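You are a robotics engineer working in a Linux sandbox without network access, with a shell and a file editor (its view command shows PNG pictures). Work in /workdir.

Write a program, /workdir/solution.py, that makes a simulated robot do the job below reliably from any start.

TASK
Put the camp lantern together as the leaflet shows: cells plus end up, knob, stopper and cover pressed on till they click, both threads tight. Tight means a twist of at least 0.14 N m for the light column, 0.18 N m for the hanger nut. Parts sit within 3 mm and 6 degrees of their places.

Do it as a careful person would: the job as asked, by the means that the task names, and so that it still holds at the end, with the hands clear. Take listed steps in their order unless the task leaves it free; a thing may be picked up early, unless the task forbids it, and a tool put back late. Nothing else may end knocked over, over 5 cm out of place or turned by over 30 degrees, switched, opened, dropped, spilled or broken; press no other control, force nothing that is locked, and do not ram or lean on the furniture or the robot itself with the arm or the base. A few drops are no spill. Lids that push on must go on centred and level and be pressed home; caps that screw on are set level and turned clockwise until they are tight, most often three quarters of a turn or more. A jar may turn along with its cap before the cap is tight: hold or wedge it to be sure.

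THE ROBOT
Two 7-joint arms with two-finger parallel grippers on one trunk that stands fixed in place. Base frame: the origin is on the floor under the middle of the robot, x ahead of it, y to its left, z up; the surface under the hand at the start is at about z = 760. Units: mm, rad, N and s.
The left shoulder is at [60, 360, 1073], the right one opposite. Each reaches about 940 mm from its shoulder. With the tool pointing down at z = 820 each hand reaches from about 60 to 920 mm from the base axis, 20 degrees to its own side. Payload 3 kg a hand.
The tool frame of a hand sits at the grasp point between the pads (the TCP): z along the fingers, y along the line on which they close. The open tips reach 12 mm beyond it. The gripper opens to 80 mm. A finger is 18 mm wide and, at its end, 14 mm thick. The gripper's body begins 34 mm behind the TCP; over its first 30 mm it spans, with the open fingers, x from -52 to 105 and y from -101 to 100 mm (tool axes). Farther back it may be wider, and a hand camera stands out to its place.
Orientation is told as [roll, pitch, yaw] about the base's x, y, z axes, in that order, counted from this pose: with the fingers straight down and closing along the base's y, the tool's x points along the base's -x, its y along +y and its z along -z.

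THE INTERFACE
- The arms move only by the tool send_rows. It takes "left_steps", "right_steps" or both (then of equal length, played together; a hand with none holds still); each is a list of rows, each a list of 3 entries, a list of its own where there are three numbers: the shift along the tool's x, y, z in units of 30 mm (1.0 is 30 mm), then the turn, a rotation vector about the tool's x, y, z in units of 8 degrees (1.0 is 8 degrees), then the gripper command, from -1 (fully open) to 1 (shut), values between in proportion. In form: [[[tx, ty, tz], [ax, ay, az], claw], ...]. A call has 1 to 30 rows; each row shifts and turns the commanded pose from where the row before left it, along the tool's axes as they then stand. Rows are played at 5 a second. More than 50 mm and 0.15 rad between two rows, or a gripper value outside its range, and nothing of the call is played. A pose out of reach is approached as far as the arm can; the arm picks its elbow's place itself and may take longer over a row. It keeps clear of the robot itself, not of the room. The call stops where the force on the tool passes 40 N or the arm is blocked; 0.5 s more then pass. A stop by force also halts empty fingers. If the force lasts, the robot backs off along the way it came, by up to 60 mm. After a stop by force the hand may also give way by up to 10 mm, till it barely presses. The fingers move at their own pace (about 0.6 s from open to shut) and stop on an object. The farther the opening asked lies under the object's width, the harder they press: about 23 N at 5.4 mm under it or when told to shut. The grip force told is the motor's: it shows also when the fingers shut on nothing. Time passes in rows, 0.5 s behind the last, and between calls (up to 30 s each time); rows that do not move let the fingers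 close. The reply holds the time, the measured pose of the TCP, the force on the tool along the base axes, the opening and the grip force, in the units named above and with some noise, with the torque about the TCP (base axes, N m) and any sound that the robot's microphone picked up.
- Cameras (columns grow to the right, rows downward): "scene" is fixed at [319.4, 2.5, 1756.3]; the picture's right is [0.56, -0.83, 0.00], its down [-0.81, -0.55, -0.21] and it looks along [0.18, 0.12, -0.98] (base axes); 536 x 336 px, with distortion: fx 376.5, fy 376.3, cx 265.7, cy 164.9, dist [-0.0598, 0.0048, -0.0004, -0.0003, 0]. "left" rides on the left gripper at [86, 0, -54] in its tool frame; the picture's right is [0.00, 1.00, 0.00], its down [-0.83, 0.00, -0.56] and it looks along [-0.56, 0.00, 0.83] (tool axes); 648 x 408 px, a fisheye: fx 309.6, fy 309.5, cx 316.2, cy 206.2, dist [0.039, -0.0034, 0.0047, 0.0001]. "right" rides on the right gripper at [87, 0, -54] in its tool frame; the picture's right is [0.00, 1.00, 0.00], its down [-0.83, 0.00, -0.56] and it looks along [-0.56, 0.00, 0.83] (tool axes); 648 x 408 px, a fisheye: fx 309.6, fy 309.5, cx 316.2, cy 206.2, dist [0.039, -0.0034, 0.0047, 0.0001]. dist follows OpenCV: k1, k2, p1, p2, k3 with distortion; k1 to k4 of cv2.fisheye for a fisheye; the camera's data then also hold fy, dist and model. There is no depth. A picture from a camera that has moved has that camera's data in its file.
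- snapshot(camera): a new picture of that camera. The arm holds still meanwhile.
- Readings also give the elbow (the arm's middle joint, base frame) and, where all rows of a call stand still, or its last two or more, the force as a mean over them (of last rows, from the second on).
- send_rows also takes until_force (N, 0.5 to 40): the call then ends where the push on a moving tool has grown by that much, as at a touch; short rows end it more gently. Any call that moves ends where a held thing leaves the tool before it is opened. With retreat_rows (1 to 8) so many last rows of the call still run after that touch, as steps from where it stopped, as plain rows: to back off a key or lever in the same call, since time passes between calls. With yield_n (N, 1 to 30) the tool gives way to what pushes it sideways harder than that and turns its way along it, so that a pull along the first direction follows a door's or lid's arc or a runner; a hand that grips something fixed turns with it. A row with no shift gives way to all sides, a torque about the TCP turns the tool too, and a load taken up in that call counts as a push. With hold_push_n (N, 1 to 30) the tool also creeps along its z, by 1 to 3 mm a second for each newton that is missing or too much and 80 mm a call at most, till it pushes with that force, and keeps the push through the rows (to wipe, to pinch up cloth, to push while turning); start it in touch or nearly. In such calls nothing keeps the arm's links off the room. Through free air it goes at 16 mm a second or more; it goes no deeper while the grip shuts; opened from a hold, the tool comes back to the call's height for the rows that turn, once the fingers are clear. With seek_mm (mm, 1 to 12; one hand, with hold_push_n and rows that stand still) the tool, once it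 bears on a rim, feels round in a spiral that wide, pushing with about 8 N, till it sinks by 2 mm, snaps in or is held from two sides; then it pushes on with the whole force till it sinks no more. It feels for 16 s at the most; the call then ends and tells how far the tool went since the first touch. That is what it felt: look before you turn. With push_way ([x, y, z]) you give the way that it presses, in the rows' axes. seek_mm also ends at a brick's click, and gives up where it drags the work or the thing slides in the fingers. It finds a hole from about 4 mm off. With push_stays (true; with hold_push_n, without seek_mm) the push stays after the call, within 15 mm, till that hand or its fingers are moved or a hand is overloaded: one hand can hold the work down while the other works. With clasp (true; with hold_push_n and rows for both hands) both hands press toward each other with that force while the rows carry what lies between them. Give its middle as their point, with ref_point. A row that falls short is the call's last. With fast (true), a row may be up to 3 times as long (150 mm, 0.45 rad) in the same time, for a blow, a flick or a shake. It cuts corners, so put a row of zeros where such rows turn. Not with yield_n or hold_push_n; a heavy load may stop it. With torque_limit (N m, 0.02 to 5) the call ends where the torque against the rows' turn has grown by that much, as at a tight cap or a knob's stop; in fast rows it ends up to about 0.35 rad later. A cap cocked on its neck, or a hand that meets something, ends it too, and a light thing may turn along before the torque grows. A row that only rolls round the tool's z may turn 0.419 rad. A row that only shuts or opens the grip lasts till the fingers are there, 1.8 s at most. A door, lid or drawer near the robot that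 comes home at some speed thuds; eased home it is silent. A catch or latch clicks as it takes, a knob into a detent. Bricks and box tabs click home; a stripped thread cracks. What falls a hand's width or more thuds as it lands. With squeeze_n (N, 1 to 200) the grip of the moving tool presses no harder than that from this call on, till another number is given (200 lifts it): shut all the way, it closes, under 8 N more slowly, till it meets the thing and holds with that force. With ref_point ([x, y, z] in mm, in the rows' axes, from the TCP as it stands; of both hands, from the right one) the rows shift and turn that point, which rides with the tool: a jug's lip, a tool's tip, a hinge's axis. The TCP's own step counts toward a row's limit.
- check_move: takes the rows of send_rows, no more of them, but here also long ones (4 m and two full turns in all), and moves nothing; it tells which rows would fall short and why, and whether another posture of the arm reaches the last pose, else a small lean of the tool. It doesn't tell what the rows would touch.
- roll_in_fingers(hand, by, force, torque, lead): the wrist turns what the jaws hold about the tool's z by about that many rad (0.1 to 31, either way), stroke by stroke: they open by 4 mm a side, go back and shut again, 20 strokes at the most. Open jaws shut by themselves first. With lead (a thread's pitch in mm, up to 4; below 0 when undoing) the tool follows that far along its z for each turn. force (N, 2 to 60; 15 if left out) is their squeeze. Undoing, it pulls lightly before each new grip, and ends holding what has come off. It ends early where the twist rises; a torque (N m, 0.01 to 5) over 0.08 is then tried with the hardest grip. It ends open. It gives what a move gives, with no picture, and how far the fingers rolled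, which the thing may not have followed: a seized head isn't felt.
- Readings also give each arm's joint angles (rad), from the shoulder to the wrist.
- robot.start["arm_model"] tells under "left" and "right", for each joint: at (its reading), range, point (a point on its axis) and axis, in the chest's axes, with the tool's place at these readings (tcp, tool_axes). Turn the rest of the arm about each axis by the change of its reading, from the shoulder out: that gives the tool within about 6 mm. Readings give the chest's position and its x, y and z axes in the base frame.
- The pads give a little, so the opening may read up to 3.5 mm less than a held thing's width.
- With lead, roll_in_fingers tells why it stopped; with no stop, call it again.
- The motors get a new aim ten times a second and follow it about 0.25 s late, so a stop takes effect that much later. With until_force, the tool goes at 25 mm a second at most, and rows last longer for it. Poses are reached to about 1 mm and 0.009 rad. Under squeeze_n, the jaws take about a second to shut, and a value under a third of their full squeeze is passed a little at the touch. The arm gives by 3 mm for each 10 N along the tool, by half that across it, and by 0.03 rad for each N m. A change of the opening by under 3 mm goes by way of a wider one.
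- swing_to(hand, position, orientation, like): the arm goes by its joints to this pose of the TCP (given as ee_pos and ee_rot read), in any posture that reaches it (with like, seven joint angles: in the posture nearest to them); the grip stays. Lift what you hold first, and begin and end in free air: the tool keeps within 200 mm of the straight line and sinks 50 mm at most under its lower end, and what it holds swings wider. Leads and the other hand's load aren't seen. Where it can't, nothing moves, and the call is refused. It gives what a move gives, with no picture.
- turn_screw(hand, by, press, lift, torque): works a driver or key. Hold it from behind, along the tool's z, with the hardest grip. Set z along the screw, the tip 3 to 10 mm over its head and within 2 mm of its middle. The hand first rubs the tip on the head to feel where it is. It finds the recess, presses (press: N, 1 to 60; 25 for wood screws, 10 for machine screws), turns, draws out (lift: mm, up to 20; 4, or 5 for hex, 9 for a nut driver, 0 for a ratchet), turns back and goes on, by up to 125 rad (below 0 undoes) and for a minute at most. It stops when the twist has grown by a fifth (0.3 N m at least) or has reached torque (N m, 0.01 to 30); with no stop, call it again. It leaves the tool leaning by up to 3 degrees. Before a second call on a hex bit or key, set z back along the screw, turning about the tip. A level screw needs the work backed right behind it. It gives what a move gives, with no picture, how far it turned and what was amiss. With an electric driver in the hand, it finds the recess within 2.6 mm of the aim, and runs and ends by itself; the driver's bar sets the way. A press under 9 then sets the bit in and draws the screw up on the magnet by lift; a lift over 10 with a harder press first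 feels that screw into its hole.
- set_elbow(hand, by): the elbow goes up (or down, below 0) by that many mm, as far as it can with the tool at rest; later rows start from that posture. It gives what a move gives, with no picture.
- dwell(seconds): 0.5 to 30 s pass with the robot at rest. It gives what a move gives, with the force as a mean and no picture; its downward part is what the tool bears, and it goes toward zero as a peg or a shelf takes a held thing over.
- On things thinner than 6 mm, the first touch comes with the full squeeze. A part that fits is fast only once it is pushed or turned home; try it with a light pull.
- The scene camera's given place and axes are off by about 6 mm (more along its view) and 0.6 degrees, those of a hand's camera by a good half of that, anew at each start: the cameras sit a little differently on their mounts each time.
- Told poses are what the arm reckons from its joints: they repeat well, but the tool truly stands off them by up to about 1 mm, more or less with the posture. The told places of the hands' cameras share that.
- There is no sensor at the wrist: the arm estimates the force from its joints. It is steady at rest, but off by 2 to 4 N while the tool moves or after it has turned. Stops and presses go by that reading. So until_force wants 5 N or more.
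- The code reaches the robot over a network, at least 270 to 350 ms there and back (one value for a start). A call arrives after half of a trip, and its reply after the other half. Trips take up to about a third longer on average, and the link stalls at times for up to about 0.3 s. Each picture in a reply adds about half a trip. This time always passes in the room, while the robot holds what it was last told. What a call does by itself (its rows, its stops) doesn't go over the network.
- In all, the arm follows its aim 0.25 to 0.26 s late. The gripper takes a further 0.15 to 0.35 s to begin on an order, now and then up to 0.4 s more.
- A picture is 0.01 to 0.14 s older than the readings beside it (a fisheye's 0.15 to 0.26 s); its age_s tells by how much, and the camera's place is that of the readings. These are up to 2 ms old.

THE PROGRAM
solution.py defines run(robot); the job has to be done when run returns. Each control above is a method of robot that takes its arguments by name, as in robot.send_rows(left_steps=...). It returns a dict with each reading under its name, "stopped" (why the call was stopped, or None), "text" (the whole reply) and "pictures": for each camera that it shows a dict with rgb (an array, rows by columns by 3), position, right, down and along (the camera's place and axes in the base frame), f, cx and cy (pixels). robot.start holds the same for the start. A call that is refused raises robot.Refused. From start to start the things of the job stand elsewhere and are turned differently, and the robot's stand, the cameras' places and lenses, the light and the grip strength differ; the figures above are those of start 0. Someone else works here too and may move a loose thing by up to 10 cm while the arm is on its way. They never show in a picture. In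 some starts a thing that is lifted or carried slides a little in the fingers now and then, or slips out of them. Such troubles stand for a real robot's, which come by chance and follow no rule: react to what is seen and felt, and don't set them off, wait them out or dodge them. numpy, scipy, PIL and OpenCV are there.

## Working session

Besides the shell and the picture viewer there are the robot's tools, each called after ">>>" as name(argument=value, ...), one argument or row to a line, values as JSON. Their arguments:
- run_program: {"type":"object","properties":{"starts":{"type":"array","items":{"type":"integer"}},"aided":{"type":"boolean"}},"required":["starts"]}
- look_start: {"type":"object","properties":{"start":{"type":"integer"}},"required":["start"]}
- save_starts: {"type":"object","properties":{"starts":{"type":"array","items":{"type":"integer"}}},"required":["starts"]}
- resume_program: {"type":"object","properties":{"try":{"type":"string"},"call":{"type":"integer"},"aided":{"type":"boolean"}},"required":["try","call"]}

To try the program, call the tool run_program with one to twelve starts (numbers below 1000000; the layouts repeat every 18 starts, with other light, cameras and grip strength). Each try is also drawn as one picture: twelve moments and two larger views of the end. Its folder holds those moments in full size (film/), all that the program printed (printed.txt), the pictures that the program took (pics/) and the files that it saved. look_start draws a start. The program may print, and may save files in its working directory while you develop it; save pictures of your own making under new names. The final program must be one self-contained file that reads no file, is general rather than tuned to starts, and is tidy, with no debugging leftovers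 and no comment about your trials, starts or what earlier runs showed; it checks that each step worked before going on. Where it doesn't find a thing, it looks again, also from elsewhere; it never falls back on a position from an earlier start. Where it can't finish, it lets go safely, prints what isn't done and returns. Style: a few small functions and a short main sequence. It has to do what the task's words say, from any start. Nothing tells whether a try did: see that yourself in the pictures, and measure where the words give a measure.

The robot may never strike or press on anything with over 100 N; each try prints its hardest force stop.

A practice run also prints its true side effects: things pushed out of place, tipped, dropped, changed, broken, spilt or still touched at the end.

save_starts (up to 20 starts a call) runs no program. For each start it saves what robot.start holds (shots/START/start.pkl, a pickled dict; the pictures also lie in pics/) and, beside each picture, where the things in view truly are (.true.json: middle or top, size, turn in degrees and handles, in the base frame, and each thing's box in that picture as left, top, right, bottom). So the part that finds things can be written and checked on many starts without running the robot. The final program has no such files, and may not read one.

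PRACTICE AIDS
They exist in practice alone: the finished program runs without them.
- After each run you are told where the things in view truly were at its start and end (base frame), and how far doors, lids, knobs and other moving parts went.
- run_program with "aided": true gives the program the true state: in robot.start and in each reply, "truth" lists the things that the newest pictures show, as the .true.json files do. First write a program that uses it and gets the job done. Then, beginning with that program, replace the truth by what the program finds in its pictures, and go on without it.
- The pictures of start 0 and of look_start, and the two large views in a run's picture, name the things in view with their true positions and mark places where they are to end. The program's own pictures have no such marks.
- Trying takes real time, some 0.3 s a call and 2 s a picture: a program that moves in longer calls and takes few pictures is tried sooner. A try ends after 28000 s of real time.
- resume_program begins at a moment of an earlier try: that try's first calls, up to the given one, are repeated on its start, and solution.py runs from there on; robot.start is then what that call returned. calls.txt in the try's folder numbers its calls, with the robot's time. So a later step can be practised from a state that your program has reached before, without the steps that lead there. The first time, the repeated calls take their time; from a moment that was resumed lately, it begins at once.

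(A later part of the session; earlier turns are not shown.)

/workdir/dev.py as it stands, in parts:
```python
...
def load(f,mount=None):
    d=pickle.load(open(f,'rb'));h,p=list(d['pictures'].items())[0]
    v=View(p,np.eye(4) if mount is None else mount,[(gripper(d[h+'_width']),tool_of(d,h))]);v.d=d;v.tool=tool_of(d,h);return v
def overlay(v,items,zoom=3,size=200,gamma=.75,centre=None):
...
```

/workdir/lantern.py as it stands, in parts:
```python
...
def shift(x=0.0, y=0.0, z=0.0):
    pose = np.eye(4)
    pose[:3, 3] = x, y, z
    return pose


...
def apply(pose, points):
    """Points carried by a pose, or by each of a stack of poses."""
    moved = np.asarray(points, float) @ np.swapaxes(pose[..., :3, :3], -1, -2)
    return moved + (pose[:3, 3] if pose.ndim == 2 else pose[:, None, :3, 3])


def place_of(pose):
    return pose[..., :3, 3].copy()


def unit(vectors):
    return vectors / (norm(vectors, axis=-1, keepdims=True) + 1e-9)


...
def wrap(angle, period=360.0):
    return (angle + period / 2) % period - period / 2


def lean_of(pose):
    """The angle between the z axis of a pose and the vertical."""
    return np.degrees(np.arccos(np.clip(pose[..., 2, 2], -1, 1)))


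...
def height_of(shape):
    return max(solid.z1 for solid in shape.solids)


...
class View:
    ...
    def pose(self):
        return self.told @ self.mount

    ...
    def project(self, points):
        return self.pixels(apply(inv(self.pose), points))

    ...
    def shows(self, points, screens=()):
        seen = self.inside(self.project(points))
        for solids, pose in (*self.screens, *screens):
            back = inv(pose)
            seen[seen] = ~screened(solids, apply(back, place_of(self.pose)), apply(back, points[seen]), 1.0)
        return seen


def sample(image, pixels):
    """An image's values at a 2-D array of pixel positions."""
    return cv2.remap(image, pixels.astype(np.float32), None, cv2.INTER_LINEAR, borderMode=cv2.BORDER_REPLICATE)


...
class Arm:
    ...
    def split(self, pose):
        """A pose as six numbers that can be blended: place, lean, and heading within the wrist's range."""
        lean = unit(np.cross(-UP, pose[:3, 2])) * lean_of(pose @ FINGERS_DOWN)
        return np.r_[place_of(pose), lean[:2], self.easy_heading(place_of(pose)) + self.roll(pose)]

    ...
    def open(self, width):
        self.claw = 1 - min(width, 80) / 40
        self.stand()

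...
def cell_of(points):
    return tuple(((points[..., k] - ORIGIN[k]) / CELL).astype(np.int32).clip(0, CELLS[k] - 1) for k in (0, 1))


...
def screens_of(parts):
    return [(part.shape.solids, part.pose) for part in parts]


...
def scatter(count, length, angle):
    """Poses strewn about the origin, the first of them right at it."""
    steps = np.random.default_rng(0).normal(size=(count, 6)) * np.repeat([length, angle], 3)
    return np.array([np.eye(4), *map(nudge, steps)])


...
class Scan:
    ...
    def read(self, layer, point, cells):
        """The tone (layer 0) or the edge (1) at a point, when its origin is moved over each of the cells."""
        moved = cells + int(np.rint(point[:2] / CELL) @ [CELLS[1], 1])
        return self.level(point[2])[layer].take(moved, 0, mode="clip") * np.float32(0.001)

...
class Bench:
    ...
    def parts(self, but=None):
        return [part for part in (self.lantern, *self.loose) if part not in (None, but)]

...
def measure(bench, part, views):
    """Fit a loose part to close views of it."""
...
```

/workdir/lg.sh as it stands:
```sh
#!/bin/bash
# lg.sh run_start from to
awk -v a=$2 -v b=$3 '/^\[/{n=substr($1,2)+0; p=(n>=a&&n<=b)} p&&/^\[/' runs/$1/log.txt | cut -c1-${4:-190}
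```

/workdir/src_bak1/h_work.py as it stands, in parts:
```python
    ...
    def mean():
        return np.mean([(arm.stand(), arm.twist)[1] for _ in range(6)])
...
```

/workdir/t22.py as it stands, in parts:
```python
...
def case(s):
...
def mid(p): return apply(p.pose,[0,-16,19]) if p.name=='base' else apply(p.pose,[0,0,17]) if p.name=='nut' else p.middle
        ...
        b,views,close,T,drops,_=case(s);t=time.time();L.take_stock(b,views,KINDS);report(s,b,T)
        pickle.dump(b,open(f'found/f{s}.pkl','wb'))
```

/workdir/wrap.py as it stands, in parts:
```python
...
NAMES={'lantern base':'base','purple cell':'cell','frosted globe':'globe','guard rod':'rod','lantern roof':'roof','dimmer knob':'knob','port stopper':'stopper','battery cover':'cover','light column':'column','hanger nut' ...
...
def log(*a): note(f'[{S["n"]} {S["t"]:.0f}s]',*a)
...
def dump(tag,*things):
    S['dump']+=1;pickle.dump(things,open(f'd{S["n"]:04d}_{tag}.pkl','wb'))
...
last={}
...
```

View /workdir/v/a.png

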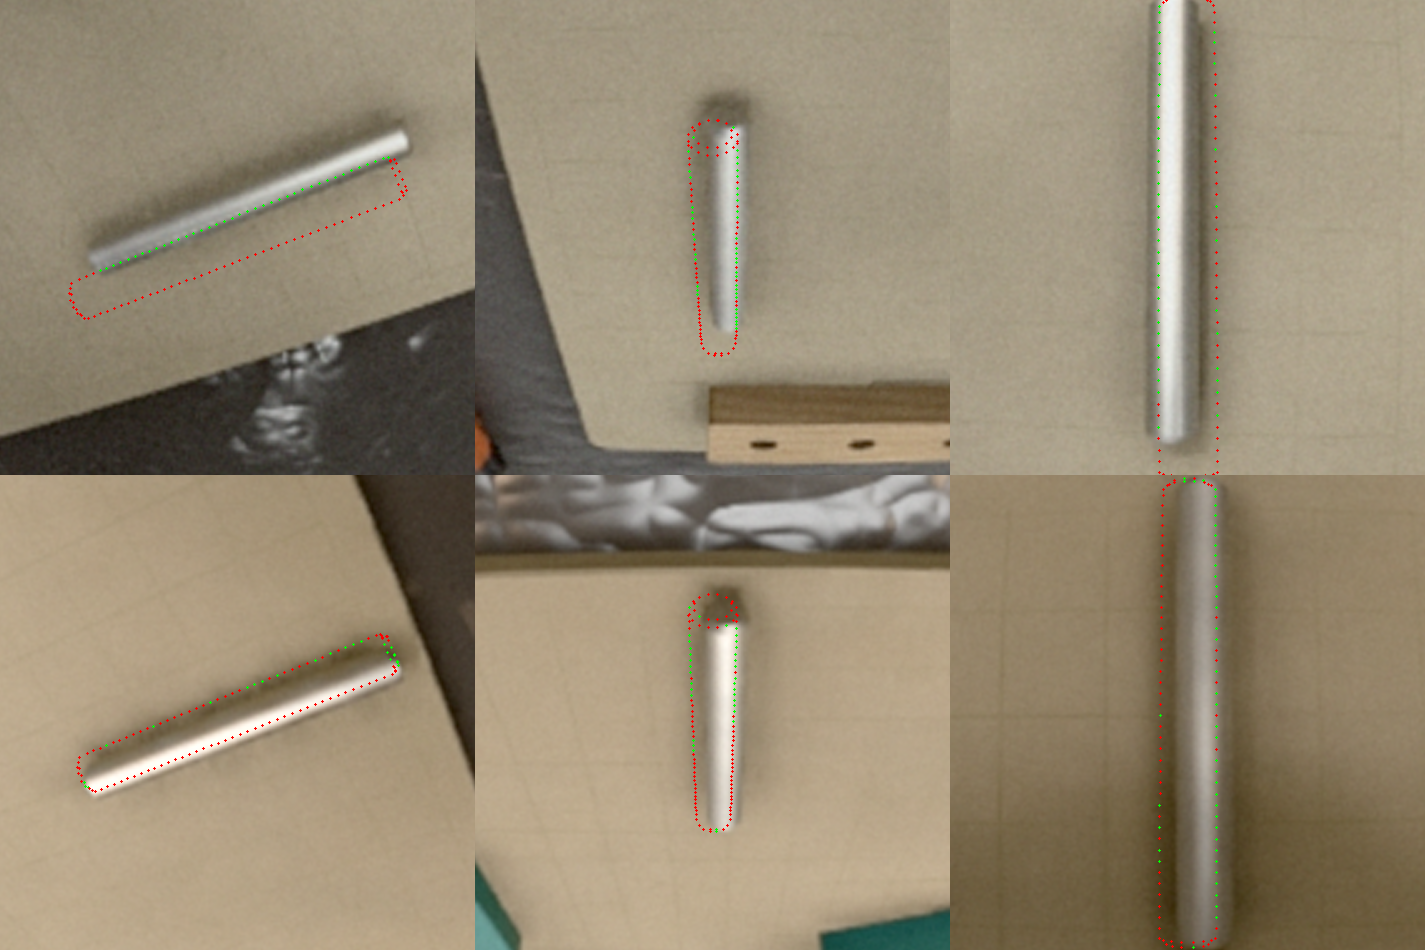

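```bash
cd /workdir; cat > t37.py <<'E'
"""dataset of lying rods"""
from t22 import *
import re,glob
D=[]
for s in (67,68,70,72,75):
    b0,views,close,T,drops,fp=case(s);b=pickle.load(open(f'found/f{s}.pkl','rb'))
    for c,vs in close:
        t=min(T,key=lambda t:norm(c-t['centre']));ps=[p for p in b.loose if p.name==NAMES[t['name']]=='rod' and norm(mid(p)-c)<30]
        if ps and len(vs)==2 and t['tilt']>40: D.append((f'{s}',b,min(ps,key=lambda p:norm(mid(p)-c)),vs,c,t['tilt']))
for f in sorted(glob.glob('runs/055_*/log.txt')):
    for m in re.finditer(r'\[(\d+) \d+s\]   measure rod \[(.*?)\] y(\S+) l(\S+) .*err \[(.*?)\] yaw \S+ tilt (\S+)',open(f).read()):
        if float(m[6])>40:
            b,p,vs=pickle.load(open(f.replace('log.txt',f'd{int(m[1]):04d}_measure_rod.pkl'),'rb'));p0=p.pose.copy();e=np.array(m[5].split(),float)
            try: L.measure(b,p,vs)
            except Trouble: pass
            c=p.middle-e;p.pose=p0
            if norm(e)<25: D.append((f[-10:-8]+'/'+m[1],b,p,vs,c,float(m[6])))
pickle.dump(D,open('rods.pkl','wb'));print(len(D))
E
python3 t37.py; cat > t38.py <<'E'
from t22 import *
D=pickle.load(open('rods.pkl','rb'))
def matte(v,k=250,c=.5):
    w=copy.copy(v);r,g,b=np.log(cv2.GaussianBlur(v.rgb,None,.7)+8).transpose(2,0,1);grey=v.rgb.mean(2)
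    w.rgb=np.dstack([k*(r-b),np.minimum(grey,c*np.percentile(grey,70)),0*r]).astype(np.float32);return w
if __name__=='__main__':
  ims=[]
  for tag,b,p,vs,c,tilt in D:
    o=[];p0=p.pose.copy()
    for f in (lambda v:v,matte,lambda v:matte(v,400)):
        p.pose=p0.copy();ws=[f(v) for v in vs]
        try: L.measure(b,p,ws);r=''
        except Trouble: r='R'
        d=p.middle-c;ax=p.pose[:3,2];o.append(f'ax{d@ax:5.1f} side{d@unit(np.cross(ax,UP)):5.1f} z{d[2]:5.1f} l{lean_of(p.pose):3.0f} v{wrap.last["ev"]:.2f}{r}')
    print(tag,len(vs),tilt,' | '.join(o))
E
OMP_NUM_THREADS=1 python3 t38.py
```

```text
37
67 2 90 ax -1.5 side -0.0 z  2.1 l 87 v0.18 | ax -1.6 side -0.2 z -0.0 l 90 v0.15 | ax -1.5 side -0.4 z -0.0 l 90 v0.18
67 2 90 ax -4.7 side  0.1 z  1.3 l 92 v0.14 | ax  1.1 side -0.4 z -0.1 l 90 v0.15 | ax -0.3 side -0.4 z  0.5 l 89 v0.14
68 2 90 ax -0.2 side -1.1 z  0.0 l 90 v0.22 | ax -0.3 side -1.3 z  0.4 l 91 v0.24 | ax -0.3 side -1.2 z  0.3 l 91 v0.26
68 2 90 ax  0.6 side  4.1 z  3.2 l 85 v0.12 | ax -0.1 side  0.6 z  0.8 l 91 v0.16 | ax -0.0 side  0.7 z  0.8 l 91 v0.16
70 2 90 ax -1.7 side -0.3 z  0.4 l 91 v0.14 | ax -0.5 side  0.1 z  0.6 l 91 v0.21 | ax -0.5 side  0.1 z  0.7 l 91 v0.23
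72 2 90 ax  0.2 side -3.4 z  0.8 l 89 v0.12 | ax  0.5 side -2.8 z  0.3 l 89 v0.11 | ax  0.5 side -2.8 z  0.4 l 89 v0.12
75 2 90 ax  4.0 side  4.5 z  4.7 l 83 v0.12 | ax -0.3 side -1.7 z -0.0 l 90 v0.12 | ax  0.1 side -0.1 z  0.1 l 90 v0.13
75 2 90 ax -1.0 side  1.6 z  0.2 l 90 v0.18 | ax -0.9 side  1.3 z  0.4 l 89 v0.24 | ax -0.8 side  1.4 z  0.1 l 90 v0.26
75 2 90 ax  0.5 side  1.2 z -0.0 l 90 v0.15 | ax  0.7 side  0.1 z  0.2 l 90 v0.20 | ax  0.7 side  0.1 z  0.2 l 90 v0.20
85/467 2 90.0 ax  4.6 side -7.1 z  3.8 l 90 v0.12 | ax -1.4 side -1.3 z  3.1 l 95 v0.14 | ax -1.4 side -1.3 z  3.6 l 95 v0.14
85/587 2 90.0 ax 10.8 side -7.5 z  3.5 l 90 v0.12 | ax  4.3 side -7.6 z  6.5 l 90 v0.12 | ax  4.3 side -7.7 z  6.3 l 89 v0.12
85/623 2 90.0 ax -0.2 side -5.2 z  8.2 l 93 v0.12 | ax -0.6 side  0.4 z  1.2 l 92 v0.13 | ax -0.5 side  0.5 z  1.2 l 92 v0.14
85/632 3 90.0 ax -1.7 side -7.1 z  5.1 l 90 v0.17 | ax -0.6 side -0.2 z  1.0 l 91 v0.22 | ax -0.6 side -0.2 z  1.0 l 91 v0.23
85/673 2 90.0 ax -0.5 side  4.6 z  8.8 l 88 v0.12 | ax  0.3 side -0.3 z  1.1 l 88 v0.14 | ax  0.2 side -0.4 z  1.2 l 88 v0.15
85/682 3 90.0 ax  0.4 side -6.8 z  4.4 l 91 v0.15 | ax -0.2 side -0.9 z  2.0 l 87 v0.17 | ax -0.3 side -0.9 z  1.9 l 87 v0.18
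85/718 2 90.0 ax -1.8 side  7.5 z  2.2 l 87 v0.12 | ax  8.6 side -0.7 z  0.7 l 89 v0.11 | ax  8.4 side  0.5 z  0.8 l 89 v0.11
85/727 3 90.0 ax  0.2 side -6.7 z  5.1 l 89 v0.16 | ax -0.8 side -0.5 z  1.1 l 92 v0.21 | ax -0.6 side -0.1 z -0.1 l 90 v0.24
85/768 2 90.0 ax  0.3 side -4.6 z  1.6 l 88 v0.15 | ax  1.1 side  1.3 z  1.6 l 88 v0.13 | ax  1.1 side  1.2 z  1.5 l 88 v0.13
86/541 2 90.0 ax  0.6 side -0.6 z  0.2 l 90 v0.13 | ax -0.1 side -0.2 z  0.1 l 90 v0.22 | ax -0.2 side -0.2 z  0.1 l 90 v0.23
86/625 2 90.0 ax  0.7 side -0.8 z  0.2 l 90 v0.12 | ax -0.1 side -0.1 z -0.1 l 90 v0.21 | ax -0.2 side -0.1 z -0.0 l 90 v0.22
86/658 3 90.0 ax -1.8 side  0.0 z  0.2 l 90 v0.16 | ax -0.4 side -0.1 z  0.2 l 90 v0.22 | ax -0.4 side -0.1 z  0.2 l 90 v0.25
86/674 1 90.0 ax 11.0 side -2.5 z 12.7 l 87 v0.12 | ax-11.1 side  0.6 z  2.0 l 93 v0.18 | ax-11.9 side  0.5 z  2.4 l 93 v0.21
86/684 3 90.0 ax  5.1 side -2.6 z 11.0 l 90 v0.11 | ax  8.9 side  0.3 z  4.5 l 88 v0.03 | ax 10.0 side  0.5 z  4.9 l 87 v0.04
86/724 2 90.0 ax -1.0 side -2.3 z  4.8 l 89 v0.12 | ax  0.0 side  1.4 z  1.4 l 88 v0.07 | ax -0.1 side  1.4 z  1.7 l 87 v0.08
86/734 3 90.0 ax  0.6 side -6.8 z  3.9 l 90 v0.12 | ax  0.5 side  0.3 z  0.1 l 90 v0.10 | ax  0.5 side  0.4 z  0.5 l 91 v0.10
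89/586 2 90.0 ax -1.8 side -1.0 z  2.7 l 94 v0.15 | ax -0.1 side  0.1 z  0.5 l 91 v0.16 | ax -0.1 side  0.2 z  0.5 l 91 v0.17
89/595 3 90.0 ax -3.2 side -0.4 z  1.5 l 92 v0.10 | ax  0.1 side  0.5 z  2.1 l 93 v0.19 | ax  0.2 side  0.5 z  2.0 l 93 v0.19
89/611 1 90.0 ax  1.9 side -2.3 z  0.7 l 91 v0.11 | ax-10.3 side  0.1 z  4.8 l 97 v0.14 | ax-11.6 side  0.1 z  5.3 l 98 v0.16
89/620 3 90.0 ax -0.1 side  2.5 z  1.0 l 89 v0.10 | ax  0.3 side -0.3 z  1.0 l 89 v0.17 | ax  0.2 side -0.3 z  0.9 l 89 v0.18
89/660 2 90.0 ax  0.4 side -2.4 z  2.1 l 87 v0.16 | ax -3.7 side  2.2 z  2.0 l 93 v0.07 | ax -3.7 side  2.2 z  2.1 l 93 v0.08
89/669 3 90.0 ax  0.3 side -2.6 z  0.5 l 89 v0.14 | ax  0.5 side  0.1 z  0.6 l 89 v0.04 | ax  0.5 side  0.1 z  0.6 l 89 v0.05
90/531 2 90.0 ax -0.5 side  0.1 z -0.3 l 90 v0.18 | ax -0.3 side -0.3 z  0.1 l 90 v0.24 | ax -0.2 side -0.3 z  0.1 l 90 v0.25
90/624 3 90.0 ax  0.1 side -0.4 z  0.2 l 90 v0.14 | ax  0.4 side  0.1 z  0.3 l 90 v0.22 | ax  0.3 side  0.2 z  0.3 l 89 v0.23
90/640 1 180.0 ax  0.5 side  0.5 z  0.5 l  0 v0.33 | ax  0.5 side  3.9 z  0.5 l  0 v0.19 | ax  0.5 side  3.8 z  0.5 l  0 v0.21
90/647 2 180.0 ax  0.7 side -0.0 z  0.7 l  0 v0.27 | ax  0.6 side -0.3 z  0.6 l  0 v0.22 | ax  0.6 side -0.3 z  0.6 l  0 v0.26
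93/707 2 90.0 ax  0.4 side  0.4 z -9.4 l 99 v0.13 | ax  0.1 side  1.4 z -5.4 l101 v0.09 | ax  0.1 side  1.4 z -5.4 l101 v0.10
93/775 3 90.0 ax -1.1 side -0.8 z -8.9 l 80 v0.03 | ax -0.5 side -1.3 z -3.5 l 83 v0.17 | ax -0.5 side -1.3 z -3.5 l 83 v0.19
```

```bash
cd /workdir; cat > t39.py <<'E'
from t38 import *
rows=[]
for tag,b,p,vs,c,tilt in D:
    if tag in sys.argv[1:]:
        ws=[matte(v,400) for v in vs]
        try: L.measure(b,p,ws)
        except Trouble: pass
        p.pose=shift(*c-p.middle)@p.pose
        r=[]
        for v,w in zip(vs[:2],ws):
            w.rgb=np.repeat(w.rgb[...,:1],3,2)
            r+=[overlay(v,[(p.shape,p.pose)],zoom=2,size=170),overlay(w,[(p.shape,p.pose)],zoom=2,size=170)]
        rows.append(np.hstack(r))
cv2.imwrite('v/a.png',np.vstack(rows))
E
python3 t39.py 86/734 89/669 85/587
```

```text
(no output)
```

View /workdir/v/a.png

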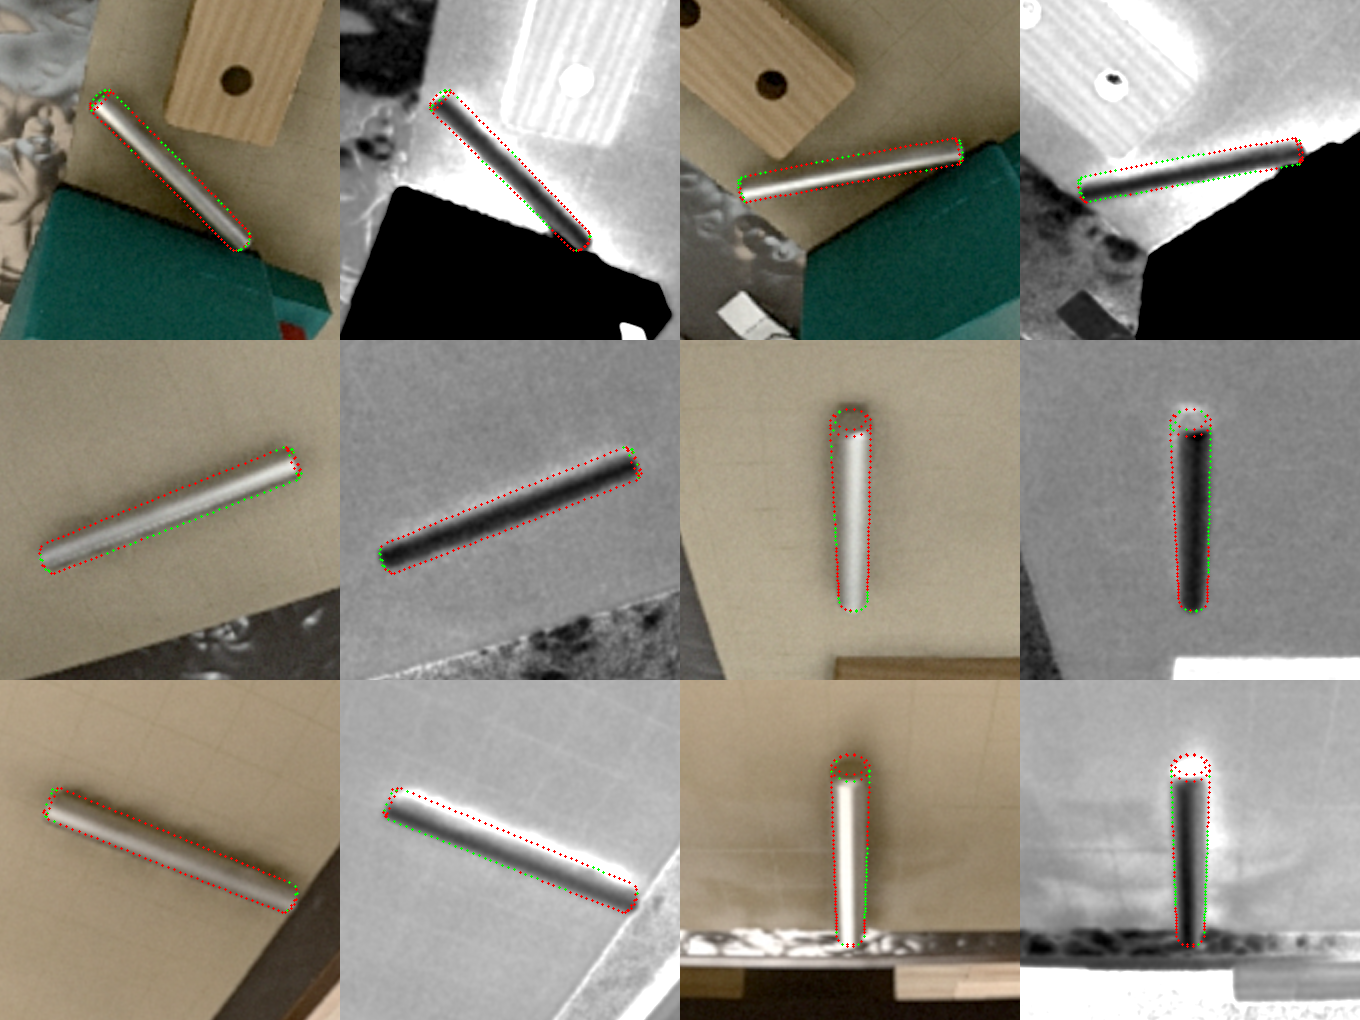

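```bash
cd /workdir; cat > t40.py <<'E'
from t22 import *
D=pickle.load(open('rods.pkl','rb'))
def trace(rod, views, screens, mat):
    length = height_of(rod.shape)
    along = np.outer(np.linspace(-10, length + 10, 43), UP)
    wanted, middle = np.where(abs(along[:, 2] - length / 2) < length / 2 - 1, 1, -1), shift(z=length / 2)
    images = [np.log(cv2.GaussianBlur(view.rgb, None, 1) + 8) @ np.float32([-0.7, 0, 1]) for view in views]
    weights = [wanted * view.shows(apply(rod.pose, along) + 3 * UP, screens) for view in views]

    def stripe(poses):
        line, total = apply(poses, along) + 2 * UP, 0
        for view, image, weight in zip(views, images, weights):
            side = unit(np.cross(poses[:, None, :3, 2], line - place_of(view.pose)))
            left, *inner, right = (sample(image, view.project(line + aside * side)) for aside in (-6, -2, 0, 2, 6))
            total += np.tanh((np.mean(inner, 0) - np.maximum(left, right)).clip(0) / 0.2) @ weight
        return total / (np.clip(weights, 0, 1).sum() + 10)

    def merit(poses):
        ends = apply(poses, along[[4, -5]])
        gaps = ends[..., 2] - 5 - np.where(mat[cell_of(ends)], MAT, TABLE)
        return stripe(poses) - 0.008 * abs(gaps).clip(0, 12).sum(1)

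    pose = rod.pose
    for size in (6, 5, 3, 2, 1, 1, 0.5):
        poses = pose @ middle @ scatter(1000, size, size) @ inv(middle)
        pose = poses[merit(poses).argmax()]
    return pose, stripe(pose[None])[0]
if __name__=='__main__':
  for tag,b,p,vs,c,tilt in D:
    if tilt>170: continue
    t0=time.time();p0=p.pose.copy();p.pose,ev=trace(p,vs,screens_of(b.parts(but=p)),b.mat)
    d=p.middle-c;ax=p.pose[:3,2];s=f'ax{d@ax:5.1f} side{d@unit(np.cross(ax,UP)):5.1f} z{d[2]:5.1f} l{lean_of(p.pose):3.0f} v{ev:.2f}'
    side=unit(np.cross(ax,UP));o=[]
    for k in (-40,40):
        p.pose=shift(*k*side)@p0;o.append('%.2f'%trace(p,vs,screens_of(b.parts(but=p)),b.mat)[1])
    print(tag,len(vs),s,'false',*o,'%.1fs'%(time.time()-t0))
E
OMP_NUM_THREADS=1 python3 t40.py
```

```text
67 2 ax -4.1 side  0.1 z  0.1 l 90 v0.72 false 0.30 0.20 0.5s
67 2 ax  1.6 side -0.4 z  0.7 l 89 v0.79 false 0.01 0.01 0.5s
68 2 ax  1.5 side  0.9 z  2.7 l 91 v0.59 false 0.00 0.10 0.4s
68 2 ax -0.3 side -1.3 z  0.4 l 89 v0.80 false 0.18 0.32 0.5s
70 2 ax  3.3 side -0.8 z  1.0 l 91 v0.72 false 0.03 0.03 0.4s
72 2 ax  0.5 side  0.1 z  0.7 l 91 v0.73 false 0.12 0.04 0.5s
75 2 ax -0.5 side -1.7 z -0.0 l 90 v0.74 false 0.02 0.17 0.5s
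75 2 ax -0.2 side  1.1 z  0.1 l 90 v0.82 false 0.06 0.09 0.5s
75 2 ax -0.2 side -1.3 z  0.2 l 90 v0.73 false 0.14 0.09 0.5s
85/467 2 ax  0.7 side  0.5 z -0.1 l 90 v0.85 false 0.21 0.07 0.4s
85/587 2 ax  1.7 side  0.3 z -0.1 l 90 v0.83 false 0.15 0.83 0.4s
85/623 2 ax  0.0 side  0.7 z  0.2 l 90 v0.83 false 0.31 0.03 0.4s
85/632 3 ax  1.5 side  0.6 z  0.3 l 90 v0.87 false 0.15 0.01 0.7s
85/673 2 ax -0.3 side -0.3 z -0.3 l 91 v0.84 false 0.04 0.20 0.5s
85/682 3 ax -0.4 side  0.7 z  0.1 l 90 v0.85 false 0.22 0.20 0.7s
85/718 2 ax -0.5 side  0.1 z -0.0 l 90 v0.85 false 0.08 0.20 0.5s
85/727 3 ax  1.7 side  0.7 z  0.5 l 89 v0.89 false 0.23 0.85 0.7s
85/768 2 ax -1.5 side  0.3 z  0.5 l 90 v0.83 false 0.10 0.17 0.4s
86/541 2 ax  5.0 side  0.9 z  0.7 l 92 v0.74 false 0.00 0.09 0.5s
86/625 2 ax  3.7 side  0.7 z  0.1 l 90 v0.74 false 0.00 0.06 0.5s
86/658 3 ax -2.0 side  0.2 z  0.1 l 90 v0.78 false 0.08 0.00 0.7s
86/674 1 ax -0.7 side  0.8 z  0.8 l 91 v0.69 false 0.01 0.01 0.2s
86/684 3 ax -0.9 side  0.8 z  0.0 l 90 v0.78 false 0.04 0.02 0.7s
86/724 2 ax -0.5 side  0.8 z  0.1 l 90 v0.72 false 0.02 0.01 0.5s
86/734 3 ax -0.5 side  0.5 z  0.1 l 90 v0.78 false 0.03 0.01 0.7s
89/586 2 ax -0.8 side  1.1 z  2.4 l 93 v0.82 false 0.11 0.10 0.5s
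89/595 3 ax -0.7 side  0.7 z  2.4 l 93 v0.87 false 0.16 0.03 0.7s
89/611 1 ax -0.9 side  0.6 z  1.4 l 92 v0.72 false 0.02 0.01 0.2s
89/620 3 ax  1.5 side -0.7 z  1.0 l 89 v0.82 false 0.01 0.01 0.7s
89/660 2 ax  0.3 side  1.0 z  0.3 l 90 v0.74 false 0.03 0.02 0.5s
89/669 3 ax  0.9 side  0.9 z -0.0 l 90 v0.77 false 0.01 0.03 0.7s
90/531 2 ax  0.2 side -0.5 z -1.4 l 87 v0.81 false 0.06 0.11 0.5s
90/624 3 ax -0.8 side  0.5 z -1.8 l 93 v0.80 false 0.06 0.05 0.7s
93/707 2 ax -0.3 side  1.2 z  1.7 l 94 v0.82 false 0.05 0.04 0.5s
93/775 3 ax -0.1 side -1.9 z  2.4 l 87 v0.86 false 0.03 0.02 0.7s
```

```bash
cd /workdir; ./lg.sh 055_start88 120 130 170;  ./lg.sh 055_start88 240 440 170 | grep -v "track\|lined"; echo ...; ./lg.sh 055_start88 755 1080 170 | grep -v "lined"
```

```text
[120 251s]   measure cell [638.   90.1 765.8] y0.0 l0.0 moved [ 1.   0.4 -0.2  0.   0.  -0. ] ev 0.29 | err [-1.   0.1 -0.7] yaw -50.0 tilt 0
[123 256s]   feel 9 free short [-0.3 -0.5  1. ] F [ 0.3  0.2 -0.4]
[126 262s] FORCED DROP cell row 5 of 8 [671.1 -20.5 820.2] y-30.1 l0.3
[127 264s] Trouble: the cell has left the fingers.
[244 490s]   inspect cell height -0.7 ev 0.20 sup 0.68 | err [ 0.9 -0.6 -1. ] yaw -103.0 tilt 0
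[244 490s] === step 5 cell: cell [648.6  57.  774.9] y83.0 l89.8 left tilt 90 -> [499.8 224.2 774.9] y180.0 l90.0 cost 12.1 (3s)
[253 507s]   measure cell [648.6  56.7 774.9] y82.9 l89.9 moved [-0.  -0.1 -0.3 -0.3  0.1 -0. ] ev 0.24 | err [ 0.5 -2.1 -0. ] yaw -7.0 tilt 90
[256 512s]   feel 9 TOUCH short [ 0.3  0.6 11.4] F [ 0.  -0.5  0.5]
[256 512s] Trouble: the hand met something on its way to the cell.
[285 564s] stock True 28s cpu
[292 608s]   measure cell [648.4  56.7 774.9] y82.9 l89.5 moved [ 0.  -1.  -1.3 -0.1 -0.5 -0. ] ev 0.21 | err [ 0.4 -2.   0.2] yaw -7.0 tilt 90
[292 608s]   confirm cell True
[292 608s] === step 5 cell: cell [648.4  56.7 774.9] y82.9 l89.5 left tilt 75 -> [498.2 225.8 774.9] y180.0 l90.0 cost 12.5 (2s)
[301 626s]   measure cell [648.6  56.9 774.9] y82.6 l89.9 moved [ 0.  -0.3  0.2 -0.2  0.3  0. ] ev 0.24 | err [ 0.5 -1.9  0. ] yaw -7.0 tilt 90
[304 631s]   feel 9 free short [0.2 0.  0.1] F [-1.2  0.7  0.3]
[307 638s]    STOPPED stopped in row 14 (left hand): the held thing left the tool; the commanded pose is now the measured one
[307 638s] Trouble: the cell has left the fingers.
[336 689s] stock True 31s cpu
[343 735s]   measure cell [568.9 164.6 775.2] y118.9 l90.2 moved [-0.2 -0.   1.6 -1.1  1.3  0. ] ev 0.23 | err [ 0.5 -1.5  0. ] yaw -153.0 tilt 90
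[343 735s]   confirm cell True
[343 735s] === step 5 cell: cell [568.9 164.6 775.2] y118.9 l90.2 left tilt 90 -> [467.2 256.8 774.9] y-90.0 l90.0 cost 11.3 (3s)
[352 752s]   measure cell [598.1 106.3 774.9] y117.2 l89.3 moved [  -0.    -0.    65.2 -179.9   -0.     0.8] ev 0.21 | err [ 0.6 -1.6  0.3] yaw -153.0 tilt 90
[352 752s] === step 5 cell: cell [598.1 106.3 774.9] y117.2 l89.3 left tilt 90 -> [499.8 224.2 774.9] y180.0 l90.0 cost 12.1 (3s)
[361 769s]   measure cell [598.  106.3 774.9] y117.6 l89.5 moved [-0.   0.1 -0.   0.   0.2 -0. ] ev 0.24 | err [ 0.6 -1.7  0.2] yaw -153.0 tilt 90
[364 775s]   feel 9 free short [ 0.6 -0.4  0.3] F [-0.9  0.5  0.7]
[369 782s]   hold cell tip moved [-0.5 -0.2 -0.3] turn [ 0.1 -0.3 -0.1] sup 0.85 w 17.0 | err [ 1.6 -0.3  0.1] yaw -92.0 tilt 91
[371 787s]   feel 5 TOUCH short [0.  0.3 4.6] F [ 0.4 -0.4  1.3]
[377 794s]   measure cell [499.  226.9 774.9] y-179.9 l88.8 moved [ 0.5 -2.2  0.7  0.  -1.1 -0. ] ev 0.24 | err [ 0.6 -0.2  0.6] yaw -90.0 tilt 90
[377 794s] === step 5 cell: cell [499.  226.9 774.9] y-179.9 l88.8 right tilt 48 -> [ 462.8 -272.2  766. ] y135.0 l0.0 cost 7.0 (0s)
[387 821s]   measure cell [497.6 227.2 774.9] y179.9 l89.6 moved [ 0.  -0.3  1.5 -0.1  0.8  0. ] ev 0.24 | err [-0.9  0.1  0.1] yaw -90.0 tilt 90
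[390 826s]   feel 9 free short [-0.   0.2 -0.7] F [-2.   0.1  0.5]
[395 836s]   hold cell tip moved [-1.   0.8  1. ] turn [-0.4 -1.2  0.2] sup 0.71 w 17.0 | err [0.2 0.1 0.4] yaw -53.0 tilt 1
[397 840s] Trouble: the cell has left the fingers.
[426 893s] stock True 26s cpu
[426 893s] === step 5 cell: cell [ 461.6 -271.9  766. ] y0.0 l0.0 right tilt 0 -> [629.6 -21.1 772. ] y44.8 l0.0 cost 1.2 (0s)
[433 932s]   measure cell [ 461.4 -272.   766. ] y0.0 l0.0 moved [-0.2 -0.1  0.   0.   0.  -0. ] ev 0.29 | err [-0.6 -0.  -0.5] yaw -56.0 tilt 0
[436 938s]   feel 9 free short [-0.8  0.  -0. ] F [-0.1  1.2 -0.8]
...
[756 1485s]   feel 9 free short [-0.4  0.7  0.9] F [ 1.5 -1.  -0.1]
[759 1491s] FORCED DROP nut row 8 of 19 [ 621.9 -123.7  908.7] y69.7 l0.2
[760 1494s] Trouble: the nut has left the fingers.
[789 1546s] stock True 17s cpu
[789 1546s] === step 14 nut: nut [ 619.  -239.3  775.1] y0.0 l0.0 right tilt 0 -> [649.8  -3.2 945. ] y116.7 l0.0 cost 1.2 (0s)
[796 1578s]   measure nut [ 621.5 -237.6  770. ] y0.0 l0.0 moved [ 2.6  1.7 -5.1 -0.  -0.   0. ] ev 0.16 | err [-5.5  5.4 11. ] yaw -118.0 tilt 127
[799 1583s]   feel 9 free short [-0.7 -0.7 -0.5] F [-1.   2.7 -0.5]
[804 1593s]   hold nut tip moved [-2.5  0.2 -3.8] turn [-0. -8. -0.] sup 0.26 w 29.2 | err [-0.8 -5.  13.6] yaw 0.0 tilt 126
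[804 1593s]   track [650.1  -4.1 767. ] y-93.5 l0.0 moved [ 0.9  0.3  1.  -0.  -0.  -0.3] sup 0.65 | err [-0.9 -0.1  1. ] yaw -93.0 tilt 0
[806 1596s]   feel 9 free short [-0.1  0.4  0.3] F [2.2 0.7 0.3]
[808 1597s]   hold nut tip moved [-1.6 -0.1 -1.5] turn [ 0. -7.  0.] sup 0.35 w 29.2 | err [-1.  -3.8 15.6] yaw -2.0 tilt 134
[808 1597s]   track [650.  -4. 767.] y-93.5 l0.0 moved [-0.1 -0.   0.   0.  -0.   0. ] sup 0.64 | err [-0.9 -0.   1. ] yaw -93.0 tilt 0
[813 1606s]   feel 5 TOUCH short [ 0.1 -0.6  5. ] F [ 1.6 -0.6  0.3]
[814 1608s]   feel 8 TOUCH short [ 0.2 -1.   4.6] F [-1.   0.   0.8]
[815 1610s]    HEARD pop
[815 1610s]    STOPPED stopped in row 2 (right hand): it sank and bears again, or is held from two sides; the commanded pose is now the measured one
[818 1612s]   hold nut tip moved [-0.  -0.1  0.5] turn [ 0.  -0.1  0. ] sup 0.34 w 29.2 | err [-1.5 -2.4 14.8] yaw -2.0 tilt 134
[818 1612s]   track [649.9  -3.8 767. ] y-93.5 l0.0 moved [-0.2 -0.1 -0.1  0.  -0.   0. ] sup 0.64 | err [-1.   0.2  1. ] yaw -93.0 tilt 0
[820 1617s]   feel 5 TOUCH short [ 0.5 -0.2  5.8] F [ 0.6 -0.2  0.5]
[821 1618s]   feel 8 TOUCH short [0.4 0.1 6. ] F [-0.9 -0.4  1.5]
[822 1623s]    STOPPED stopped in row 2 (right hand): it sank and bears again, or is held from two sides; the commanded pose is now the measured one
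[825 1625s]   hold nut tip moved [ 0.   0.  -0.1] turn [-0.  -0.1 -0. ] sup 0.36 w 29.2 | err [-1.2 -2.  14.3] yaw -2.0 tilt 135
[825 1625s]   track [649.7  -3.6 766.7] y-93.4 l0.1 moved [-0.2 -0.2 -0.2 -0.  -0.   0.1] sup 0.63 | err [-1.2 -0.6  0.7] yaw -93.0 tilt 0
[830 1634s]   feel 5 TOUCH short [ 0.3 -0.3  3.9] F [ 2.1 -0.4  0.3]
[831 1635s]   feel 8 TOUCH short [ 0.6 -0.5  3.8] F [-1.2 -0.9  1.2]
[832 1637s]    STOPPED stopped in row 2 (right hand): it sank and bears again, or is held from two sides; the commanded pose is now the measured one
[833 1638s] Trouble: the nut does not go in.
[838 1648s]   hold nut tip moved [-0.2 -0.2  6.8] turn [0. 6. 0.] sup 0.32 w 26.9 | err [-0.3 -0.5  7.3] yaw -102.0 tilt 135
[840 1652s]   feel 5 TOUCH short [ 0.5 -0.1  1.8] F [ 0.8 -0.5 -0.7]
[873 1708s] stock True 23s cpu
[880 1746s]   measure nut [ 596.5 -239.8  779.8] y-7.1 l88.9 moved [ 0.   0.  -0.2  1.5 -1.1 -0. ] ev 0.31 | err [-0.7 -0.1  0.2] yaw -97.0 tilt 90
[880 1746s]   confirm nut True
[880 1746s] === press_home
[883 1752s]   track [650.   -3.9 766.7] y-93.3 l0.0 moved [ 0.9  0.1  0.7 -0.   0.  -0.2] sup 0.69 | err [-1.  -0.9  0.7] yaw -93.0 tilt 0
[885 1757s]   feel 9 free short [0.3 0.1 0. ] F [ 1.2 -0.3  0.4]
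[889 1764s]    HEARD snap
[890 1765s]   click True push 2.4
[896 1772s]   track [649.7  -3.6 766.5] y-93.3 l0.0 moved [-0.3 -0.3 -0.2 -0.   0.  -0. ] sup 0.65 | err [-1.3 -0.7  0.5] yaw -93.0 tilt 0
[896 1772s] === step 14 nut: nut [ 596.5 -239.8  779.8] y-7.1 l88.9 right tilt 60 -> [ 458.3 -278.2  768.9] y180.0 l12.0 cost 7.4 (0s)
[907 1800s]   measure nut [ 611.7 -242.1  780. ] y30.8 l90.7 moved [   0.1   -0.2   15.3 -179.3   -0.9    0.6] ev 0.29 | err [-19.1   2.4  -0.2] yaw -97.0 tilt 90
[907 1800s] === step 14 nut: nut [ 611.7 -242.1  780. ] y30.8 l90.7 right tilt 60 -> [ 458.3 -278.2  768.9] y180.0 l12.0 cost 7.2 (0s)
[917 1825s]   measure nut [ 596.1 -240.2  780.1] y-115.4 l90.8 moved [ -0.3   0.5  15.7 178.3   4.6   2.3] ev 0.29 | err [-1.1 -0.3 -0.1] yaw -97.0 tilt 90
[917 1825s] === step 14 nut: nut [ 596.1 -240.2  780.1] y-115.4 l90.8 right tilt 60 -> [ 458.3 -278.2  768.9] y180.0 l12.0 cost 7.8 (0s)
[927 1849s]   measure nut [ 611.3 -242.1  780.1] y-79.8 l90.8 moved [  -0.2   -0.1   15.4 -179.2    0.1   -2.4] ev 0.29 | err [-19.5   2.1  -0.1] yaw -97.0 tilt 90
[927 1849s] === step 14 nut: nut [ 611.3 -242.1  780.1] y-79.8 l90.8 right tilt 60 -> [ 458.3 -278.2  768.9] y180.0 l12.0 cost 7.3 (0s)
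[937 1874s]   measure nut [ 596.1 -240.5  780.2] y-117.4 l91.2 moved [ -0.3   0.4  15.3 178.5   0.8   2.9] ev 0.30 | err [-1.  -0.3 -0.1] yaw -97.0 tilt 90
[937 1874s] === step 14 nut: nut [ 596.1 -240.5  780.2] y-117.4 l91.2 right tilt 60 -> [ 458.3 -278.2  768.9] y180.0 l12.0 cost 7.9 (0s)
[947 1898s]   measure nut [ 611.1 -242.1  780.2] y-79.7 l91.1 moved [  -0.3    0.    15.  -179.3    0.7   -3.4] ev 0.29 | err [-19.8   1.9  -0.1] yaw -97.0 tilt 90
[947 1898s] === step 14 nut: nut [ 611.1 -242.1  780.2] y-79.7 l91.1 right tilt 60 -> [ 458.3 -278.2  768.9] y180.0 l12.0 cost 7.3 (0s)
[957 1922s]   measure nut [ 610.8 -242.2  779.9] y-99.7 l89.8 moved [ 0.3  0.2  0.3  0.2 -1.2 -0. ] ev 0.29 | err [-20.1   1.9  -0. ] yaw -97.0 tilt 90
[960 1929s]   feel 9 free short [-0.8  0.9  1.5] F [0.  0.3 1.8]
[961 1930s] Trouble: the fingers found no nut.
[990 1983s] stock True 17s cpu
[990 1983s] === step 14 nut: nut [ 616.6 -238.7  774.7] y-3.9 l0.0 right tilt 0 -> [650.1  -3.3 945. ] y-138.2 l0.0 cost 1.2 (0s)
[997 2014s] Trouble: the nut is not where it was seen.
[1026 2065s] stock True 18s cpu
[1026 2065s] === step 14 nut: nut [ 617.9 -238.6  774.3] y-171.0 l10.1 right tilt 0 -> [649.8  -3.3 945. ] y-168.1 l0.0 cost 1.2 (0s)
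[1033 2097s]   measure nut [ 618.8 -238.2  772.8] y-171.0 l12.5 moved [-0.7 -0.2 -1.7 -0.7  2.4  0. ] ev 0.20 | err [-8.8  2.  13.4] yaw -117.0 tilt 127
[1036 2103s]   feel 9 free short [0.2 1.1 0.2] F [0.7 0.6 0.7]
[1041 2111s]   hold nut tip moved [ 0.  -0.2 -3.6] turn [ 0. -0. -0.] sup 0.28 w 27.2 | err [-5.5  2.3 18.5] yaw -115.0 tilt 136
[1041 2111s]   track [649.5  -3.4 766.2] y-93.3 l0.0 moved [ 0.1 -0.2  0.2  0.   0.  -0.2] sup 0.69 | err [-1.4 -0.4  0.2] yaw -93.0 tilt 0
[1043 2115s]   feel 9 free short [-0.   0.2  2.1] F [-1.7  0.   5.4]
[1045 2116s]   hold nut tip moved [-0.  -0.1 -0. ] turn [ 0. -0. -0.] sup 0.28 w 27.2 | err [-5.7  1.9 17.9] yaw -115.0 tilt 137
[1045 2116s]   track [649.6  -3.4 766.2] y-93.3 l0.0 moved [0.  0.1 0.  0.  0.  0. ] sup 0.67 | err [-1.3 -0.5  0.2] yaw -93.0 tilt 0
[1046 2119s]    HEARD pop
[1049 2124s]    HEARD snap
[1050 2125s]    HEARD pop
[1050 2125s]   feel 5 TOUCH short [-0.2  0.   8.2] F [-1.4  2.8  2.8]
[1051 2126s]   feel 8 TOUCH short [0.6 0.  7.8] F [-1.5  0.4  3.5]
[1052 2128s]    STOPPED stopped in row 2 (right hand): it sank and bears again, or is held from two sides; the commanded pose is now the measured one
[1055 2130s]   hold nut tip moved [-0.1  0.  -0.2] turn [ 0.  -0.1 -0. ] sup 0.32 w 26.9 | err [-6.3  1.5 17.4] yaw -115.0 tilt 134
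[1055 2130s]   track [649.9  -3.7 766. ] y-93.2 l0.0 moved [ 0.2  0.3 -0.2  0.   0.   0.1] sup 0.15 | err [-2.1  0.2 -0. ] yaw -93.0 tilt 0
[1060 2144s]   feel 5 TOUCH short [0.3 0.1 7.9] F [-1.9 -1.2  2. ]
[1061 2145s]   feel 8 TOUCH short [ 0.1 -0.   7.7] F [-1.5  1.4  1.7]
[1062 2148s]    STOPPED stopped in row 2 (right hand): it sank and bears again, or is held from two sides; the commanded pose is now the measured one
[1065 2150s]   hold nut tip moved [-2.4  0.2  0.5] turn [-0.  -9.2 -0. ] sup 0.42 w 26.9 | err [-6.6  2.6 16.1] yaw -115.0 tilt 132
[1065 2150s]   track [651.6  -4.3 767.3] y-93.2 l0.0 moved [ 0.5  1.8  1.3 -0.1  0.  -0. ] sup 0.64 | err [-1.3 -0.4  1.3] yaw -93.0 tilt 0
[1067 2155s]    HEARD snap
[1070 2159s]   feel 5 TOUCH short [-0.3 -0.1  7. ] F [-0.1 -0.4  1. ]
[1071 2161s]   feel 8 TOUCH short [-0.2  0.1  6.9] F [0.  0.5 1.4]
[1072 2165s]    HEARD pop
[1072 2165s]    STOPPED stopped in row 2 (right hand): it sank and bears again, or is held from two sides; the commanded pose is now the measured one
[1073 2166s] Trouble: the nut does not go in.
[1073 2166s] end cpu 309
```

```bash
cd /workdir; ./lg.sh 055_start99 51 120 170 | grep -v "track\|lined"; ./lg.sh 055_start99 300 375 170 | grep -v "track\|lined"; echo; ./lg.sh 055_start78 370 415 170; echo; ./lg.sh 055_start94 90 125 170; grep -A16 "^\[123" runs/055_start94/log.txt | grep stopper; ./lg.sh 055_start93 590 594 330
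```

```text
[51 109s] mount [-0.85, 3.23, -8.86, 0.05, 0.41, 0.19] support 0.89 8
[51 109s] stock True 39s cpu
[51 109s] drawing None 4.0
[51 109s] === step 0 knob: knob [ 571.3 -124.1  766. ] y-4.0 l0.0 left tilt 0 -> [651.7 -53.2 788. ] y23.0 l0.0 cost 2.0 (0s)
[57 149s]   measure knob [ 567.4 -113.2  775.9] y14.7 l82.0 moved [-4.6 10.6  9.9 70.7 41.9 -9.9] ev 0.04 | err [-58.1 -30.9   2.9] yaw 157.0 tilt 0
[57 149s] drawing None 4.0
[57 149s] Trouble: there is no way to fit the knob.
[86 207s] stock True 46s cpu
[86 207s] drawing None 4.0
[86 207s] === step 0 knob: knob [628.1 -89.1 766. ] y-3.0 l0.0 right tilt 0 -> [651.8 -53.2 788. ] y38.1 l0.0 cost 4.6 (0s)
[92 247s]   measure knob [628.6 -89.2 766.2] y-3.0 l0.0 moved [ 0.5 -0.1  0.2  0.  -0.   0. ] ev 0.23 | err [ 0.6 -0.2 -0.6] yaw 157.0 tilt 0
[95 253s]   feel 9 free short [-0.4  0.1  0.2] F [ 2.   0.5 -2.2]
[100 261s]   hold knob tip moved [-0.1 -0.2 -0.9] turn [ 0.  -0.1  0. ] sup 0.74 w 18.7 | err [ 0.4  0.3 -0.1] yaw -162.0 tilt 0
[102 264s]   feel 9 free short [0.2 0.2 0. ] F [-1.3  0.4  1.9]
[104 265s]   hold knob tip moved [ 0.  -0.  -0.3] turn [-0.  -0.1  0. ] sup 0.68 w 18.7 | err [ 0.5 -0.1 -0.5] yaw -162.0 tilt 0
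[109 274s]   feel 5 free short [ 0.3 -0.   0.8] F [-1.3 -0.3  4.2]
[110 275s]    HEARD snap
[111 276s]   click True push 4.9
[117 284s]   inspect knob height 0.7 ev 0.25 sup 0.83 | err [ 0.3 -0.4 -0. ] yaw -162.0 tilt 0
[117 284s] === step 1 stopper: column [492.1 -94.  766. ] y-0.0 l0.0 right tilt 0 -> [ 599.2 -218.2  766. ] y0.0 l0.0 cost 7.1 (1s)
[301 646s]   hold cell tip moved [ 0.7 -0.4  8.2] turn [0.1 0.4 0. ] sup 0.85 w 16.4 | err [-0.4  1.6 -1.1] yaw 158.0 tilt 1
[306 656s]   feel 5 free short [-0.6  0.2  1.2] F [0.5 0.2 0.2]
[312 663s]   inspect cell height -0.4 ev 0.18 sup 0.75 | err [ 0.1  0.8 -1.5] yaw 158.0 tilt 0
[312 663s] Trouble: there is no way to fit the cell.
[341 717s] stock True 26s cpu
[348 761s]   measure cell [701.4   3.3 863.1] y-173.2 l142.5 moved [13.4 -8.9  0.4 -6.5 -7.7 -0. ] ev 0.08 | err [-6.7 -6.6  0.3] yaw -175.0 tilt 0
[348 761s]   confirm cell True
[348 761s] === step 5 cell: cell [701.4   3.3 863.1] y-173.2 l142.5 right tilt 135 -> [428.8  -5.2 774.9] y0.0 l90.0 cost 13.4 (3s)
[358 792s]   measure cell [706.7   9.7 860.5] y-173.0 l143.9 moved [-3.2  5.   6.3  1.7  1.2 -0. ] ev 0.06 | err [-1.9 -1.2 -2.7] yaw -175.0 tilt 0
[361 798s]   feel 9 free short [-0.1 -0.3 -0.4] F [-0.6  2.3 -2.2]
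[366 806s]   hold cell tip moved [-4.2  0.2 -4.2] turn [-0.2  0.1  0. ] sup 0.36 w 16.4 | err [-5.   0.1 -3.5] yaw 171.0 tilt 54
[368 811s]   feel 5 TOUCH short [-0.8 -0.4  1.2] F [0.5 1.8 1.2]
[374 818s]   measure cell [435.7  -3.8 774.9] y-0.3 l84.5 moved [-2.8  1.9  7.7  0.7 -5.2 -0. ] ev 0.23 | err [ 1.1 -0.1  3. ] yaw -91.0 tilt 90
[374 818s] === step 5 cell: cell [435.7  -3.8 774.9] y-0.3 l84.5 right tilt 48 -> [467.2  -6.8 766. ] y0.0 l0.0 cost 5.4 (0s)

[370 662s]   measure globe [422.3 240.1 765.1] y-177.7 l11.3 moved [-0.7 -0.7 -0.2 -0.5  0.1  0. ] ev 0.26 | err [ 1.1 -0.5 -0.7] yaw 153.0 tilt 11
[373 667s]   feel 9 free short [0.2 0.6 0. ] F [-1.2  0.4  0.8]
[376 674s] FORCED DROP globe row 8 of 23 [510.8 200.6 879.5] y113.3 l5.7
[377 677s]    HEARD thud, thud
[377 677s] Trouble: the globe has left the fingers.
[406 728s] stock True 25s cpu
[406 728s] === step 8 globe: globe [420.3 240.5 758.7] y-164.9 l10.9 left tilt 0 -> [599.2 160.7 854. ] y179.9 l0.0 cost 2.8 (0s)
[413 768s] Trouble: the globe is not where it was seen.

[90 203s]   feel 9 free short [-0.3 -0.2 -0.1] F [ 1.  -0.6 -0.8]
[93 211s] FORCED DROP stopper row 19 of 21 [742.4 118.4 819.3] y-94.7 l0.2
[94 214s] Trouble: the stopper has left the fingers.
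[123 266s] stock True 40s cpu
[123 266s] Trouble: there is no way to fit the stopper.
       stopper [762.4 167.4 753.4] y138.4 l0.0 0.37
[123 266s] Trouble: there is no way to fit the stopper.
       stopper [762.4 168.  753.2] y138.8 l0.0 0.48
[592 1186s]   track [598.3 110.1 765.5] y7.2 l0.0 moved [-0.   0.  -0.2 -0.  -0.  -0. ] sup 0.73 | err [-0.7 -0.7 -0.5] yaw 7.0 tilt 0
[592 1186s]   inspect rod height 0.0 ev 0.25 sup 0.82 | err [-0.1 -0.9 -1. ] yaw -113.0 tilt 0
[592 1186s] === step 10 rod: rod [641.6 -71.9 766. ] y0.0 l0.0 left tilt 0 -> [561.4 138.8 841.5] y52.2 l0.0 cost 0.8 (0s)
[593 1191s]    OUT OF REACH left hand out of reach, approached as far as the arm can: row 15 (row 15: joint 1 at its end (1 is at the shoulder); short by 19.0 mm and 0.14 rad) [[2.86, -1.4, -1.61, 1.5, -1.39, 1.54, 0.64]] [[623.9, -45.6, 918.3]]
[593 1191s] Trouble: the left hand was stopped on its way.
```

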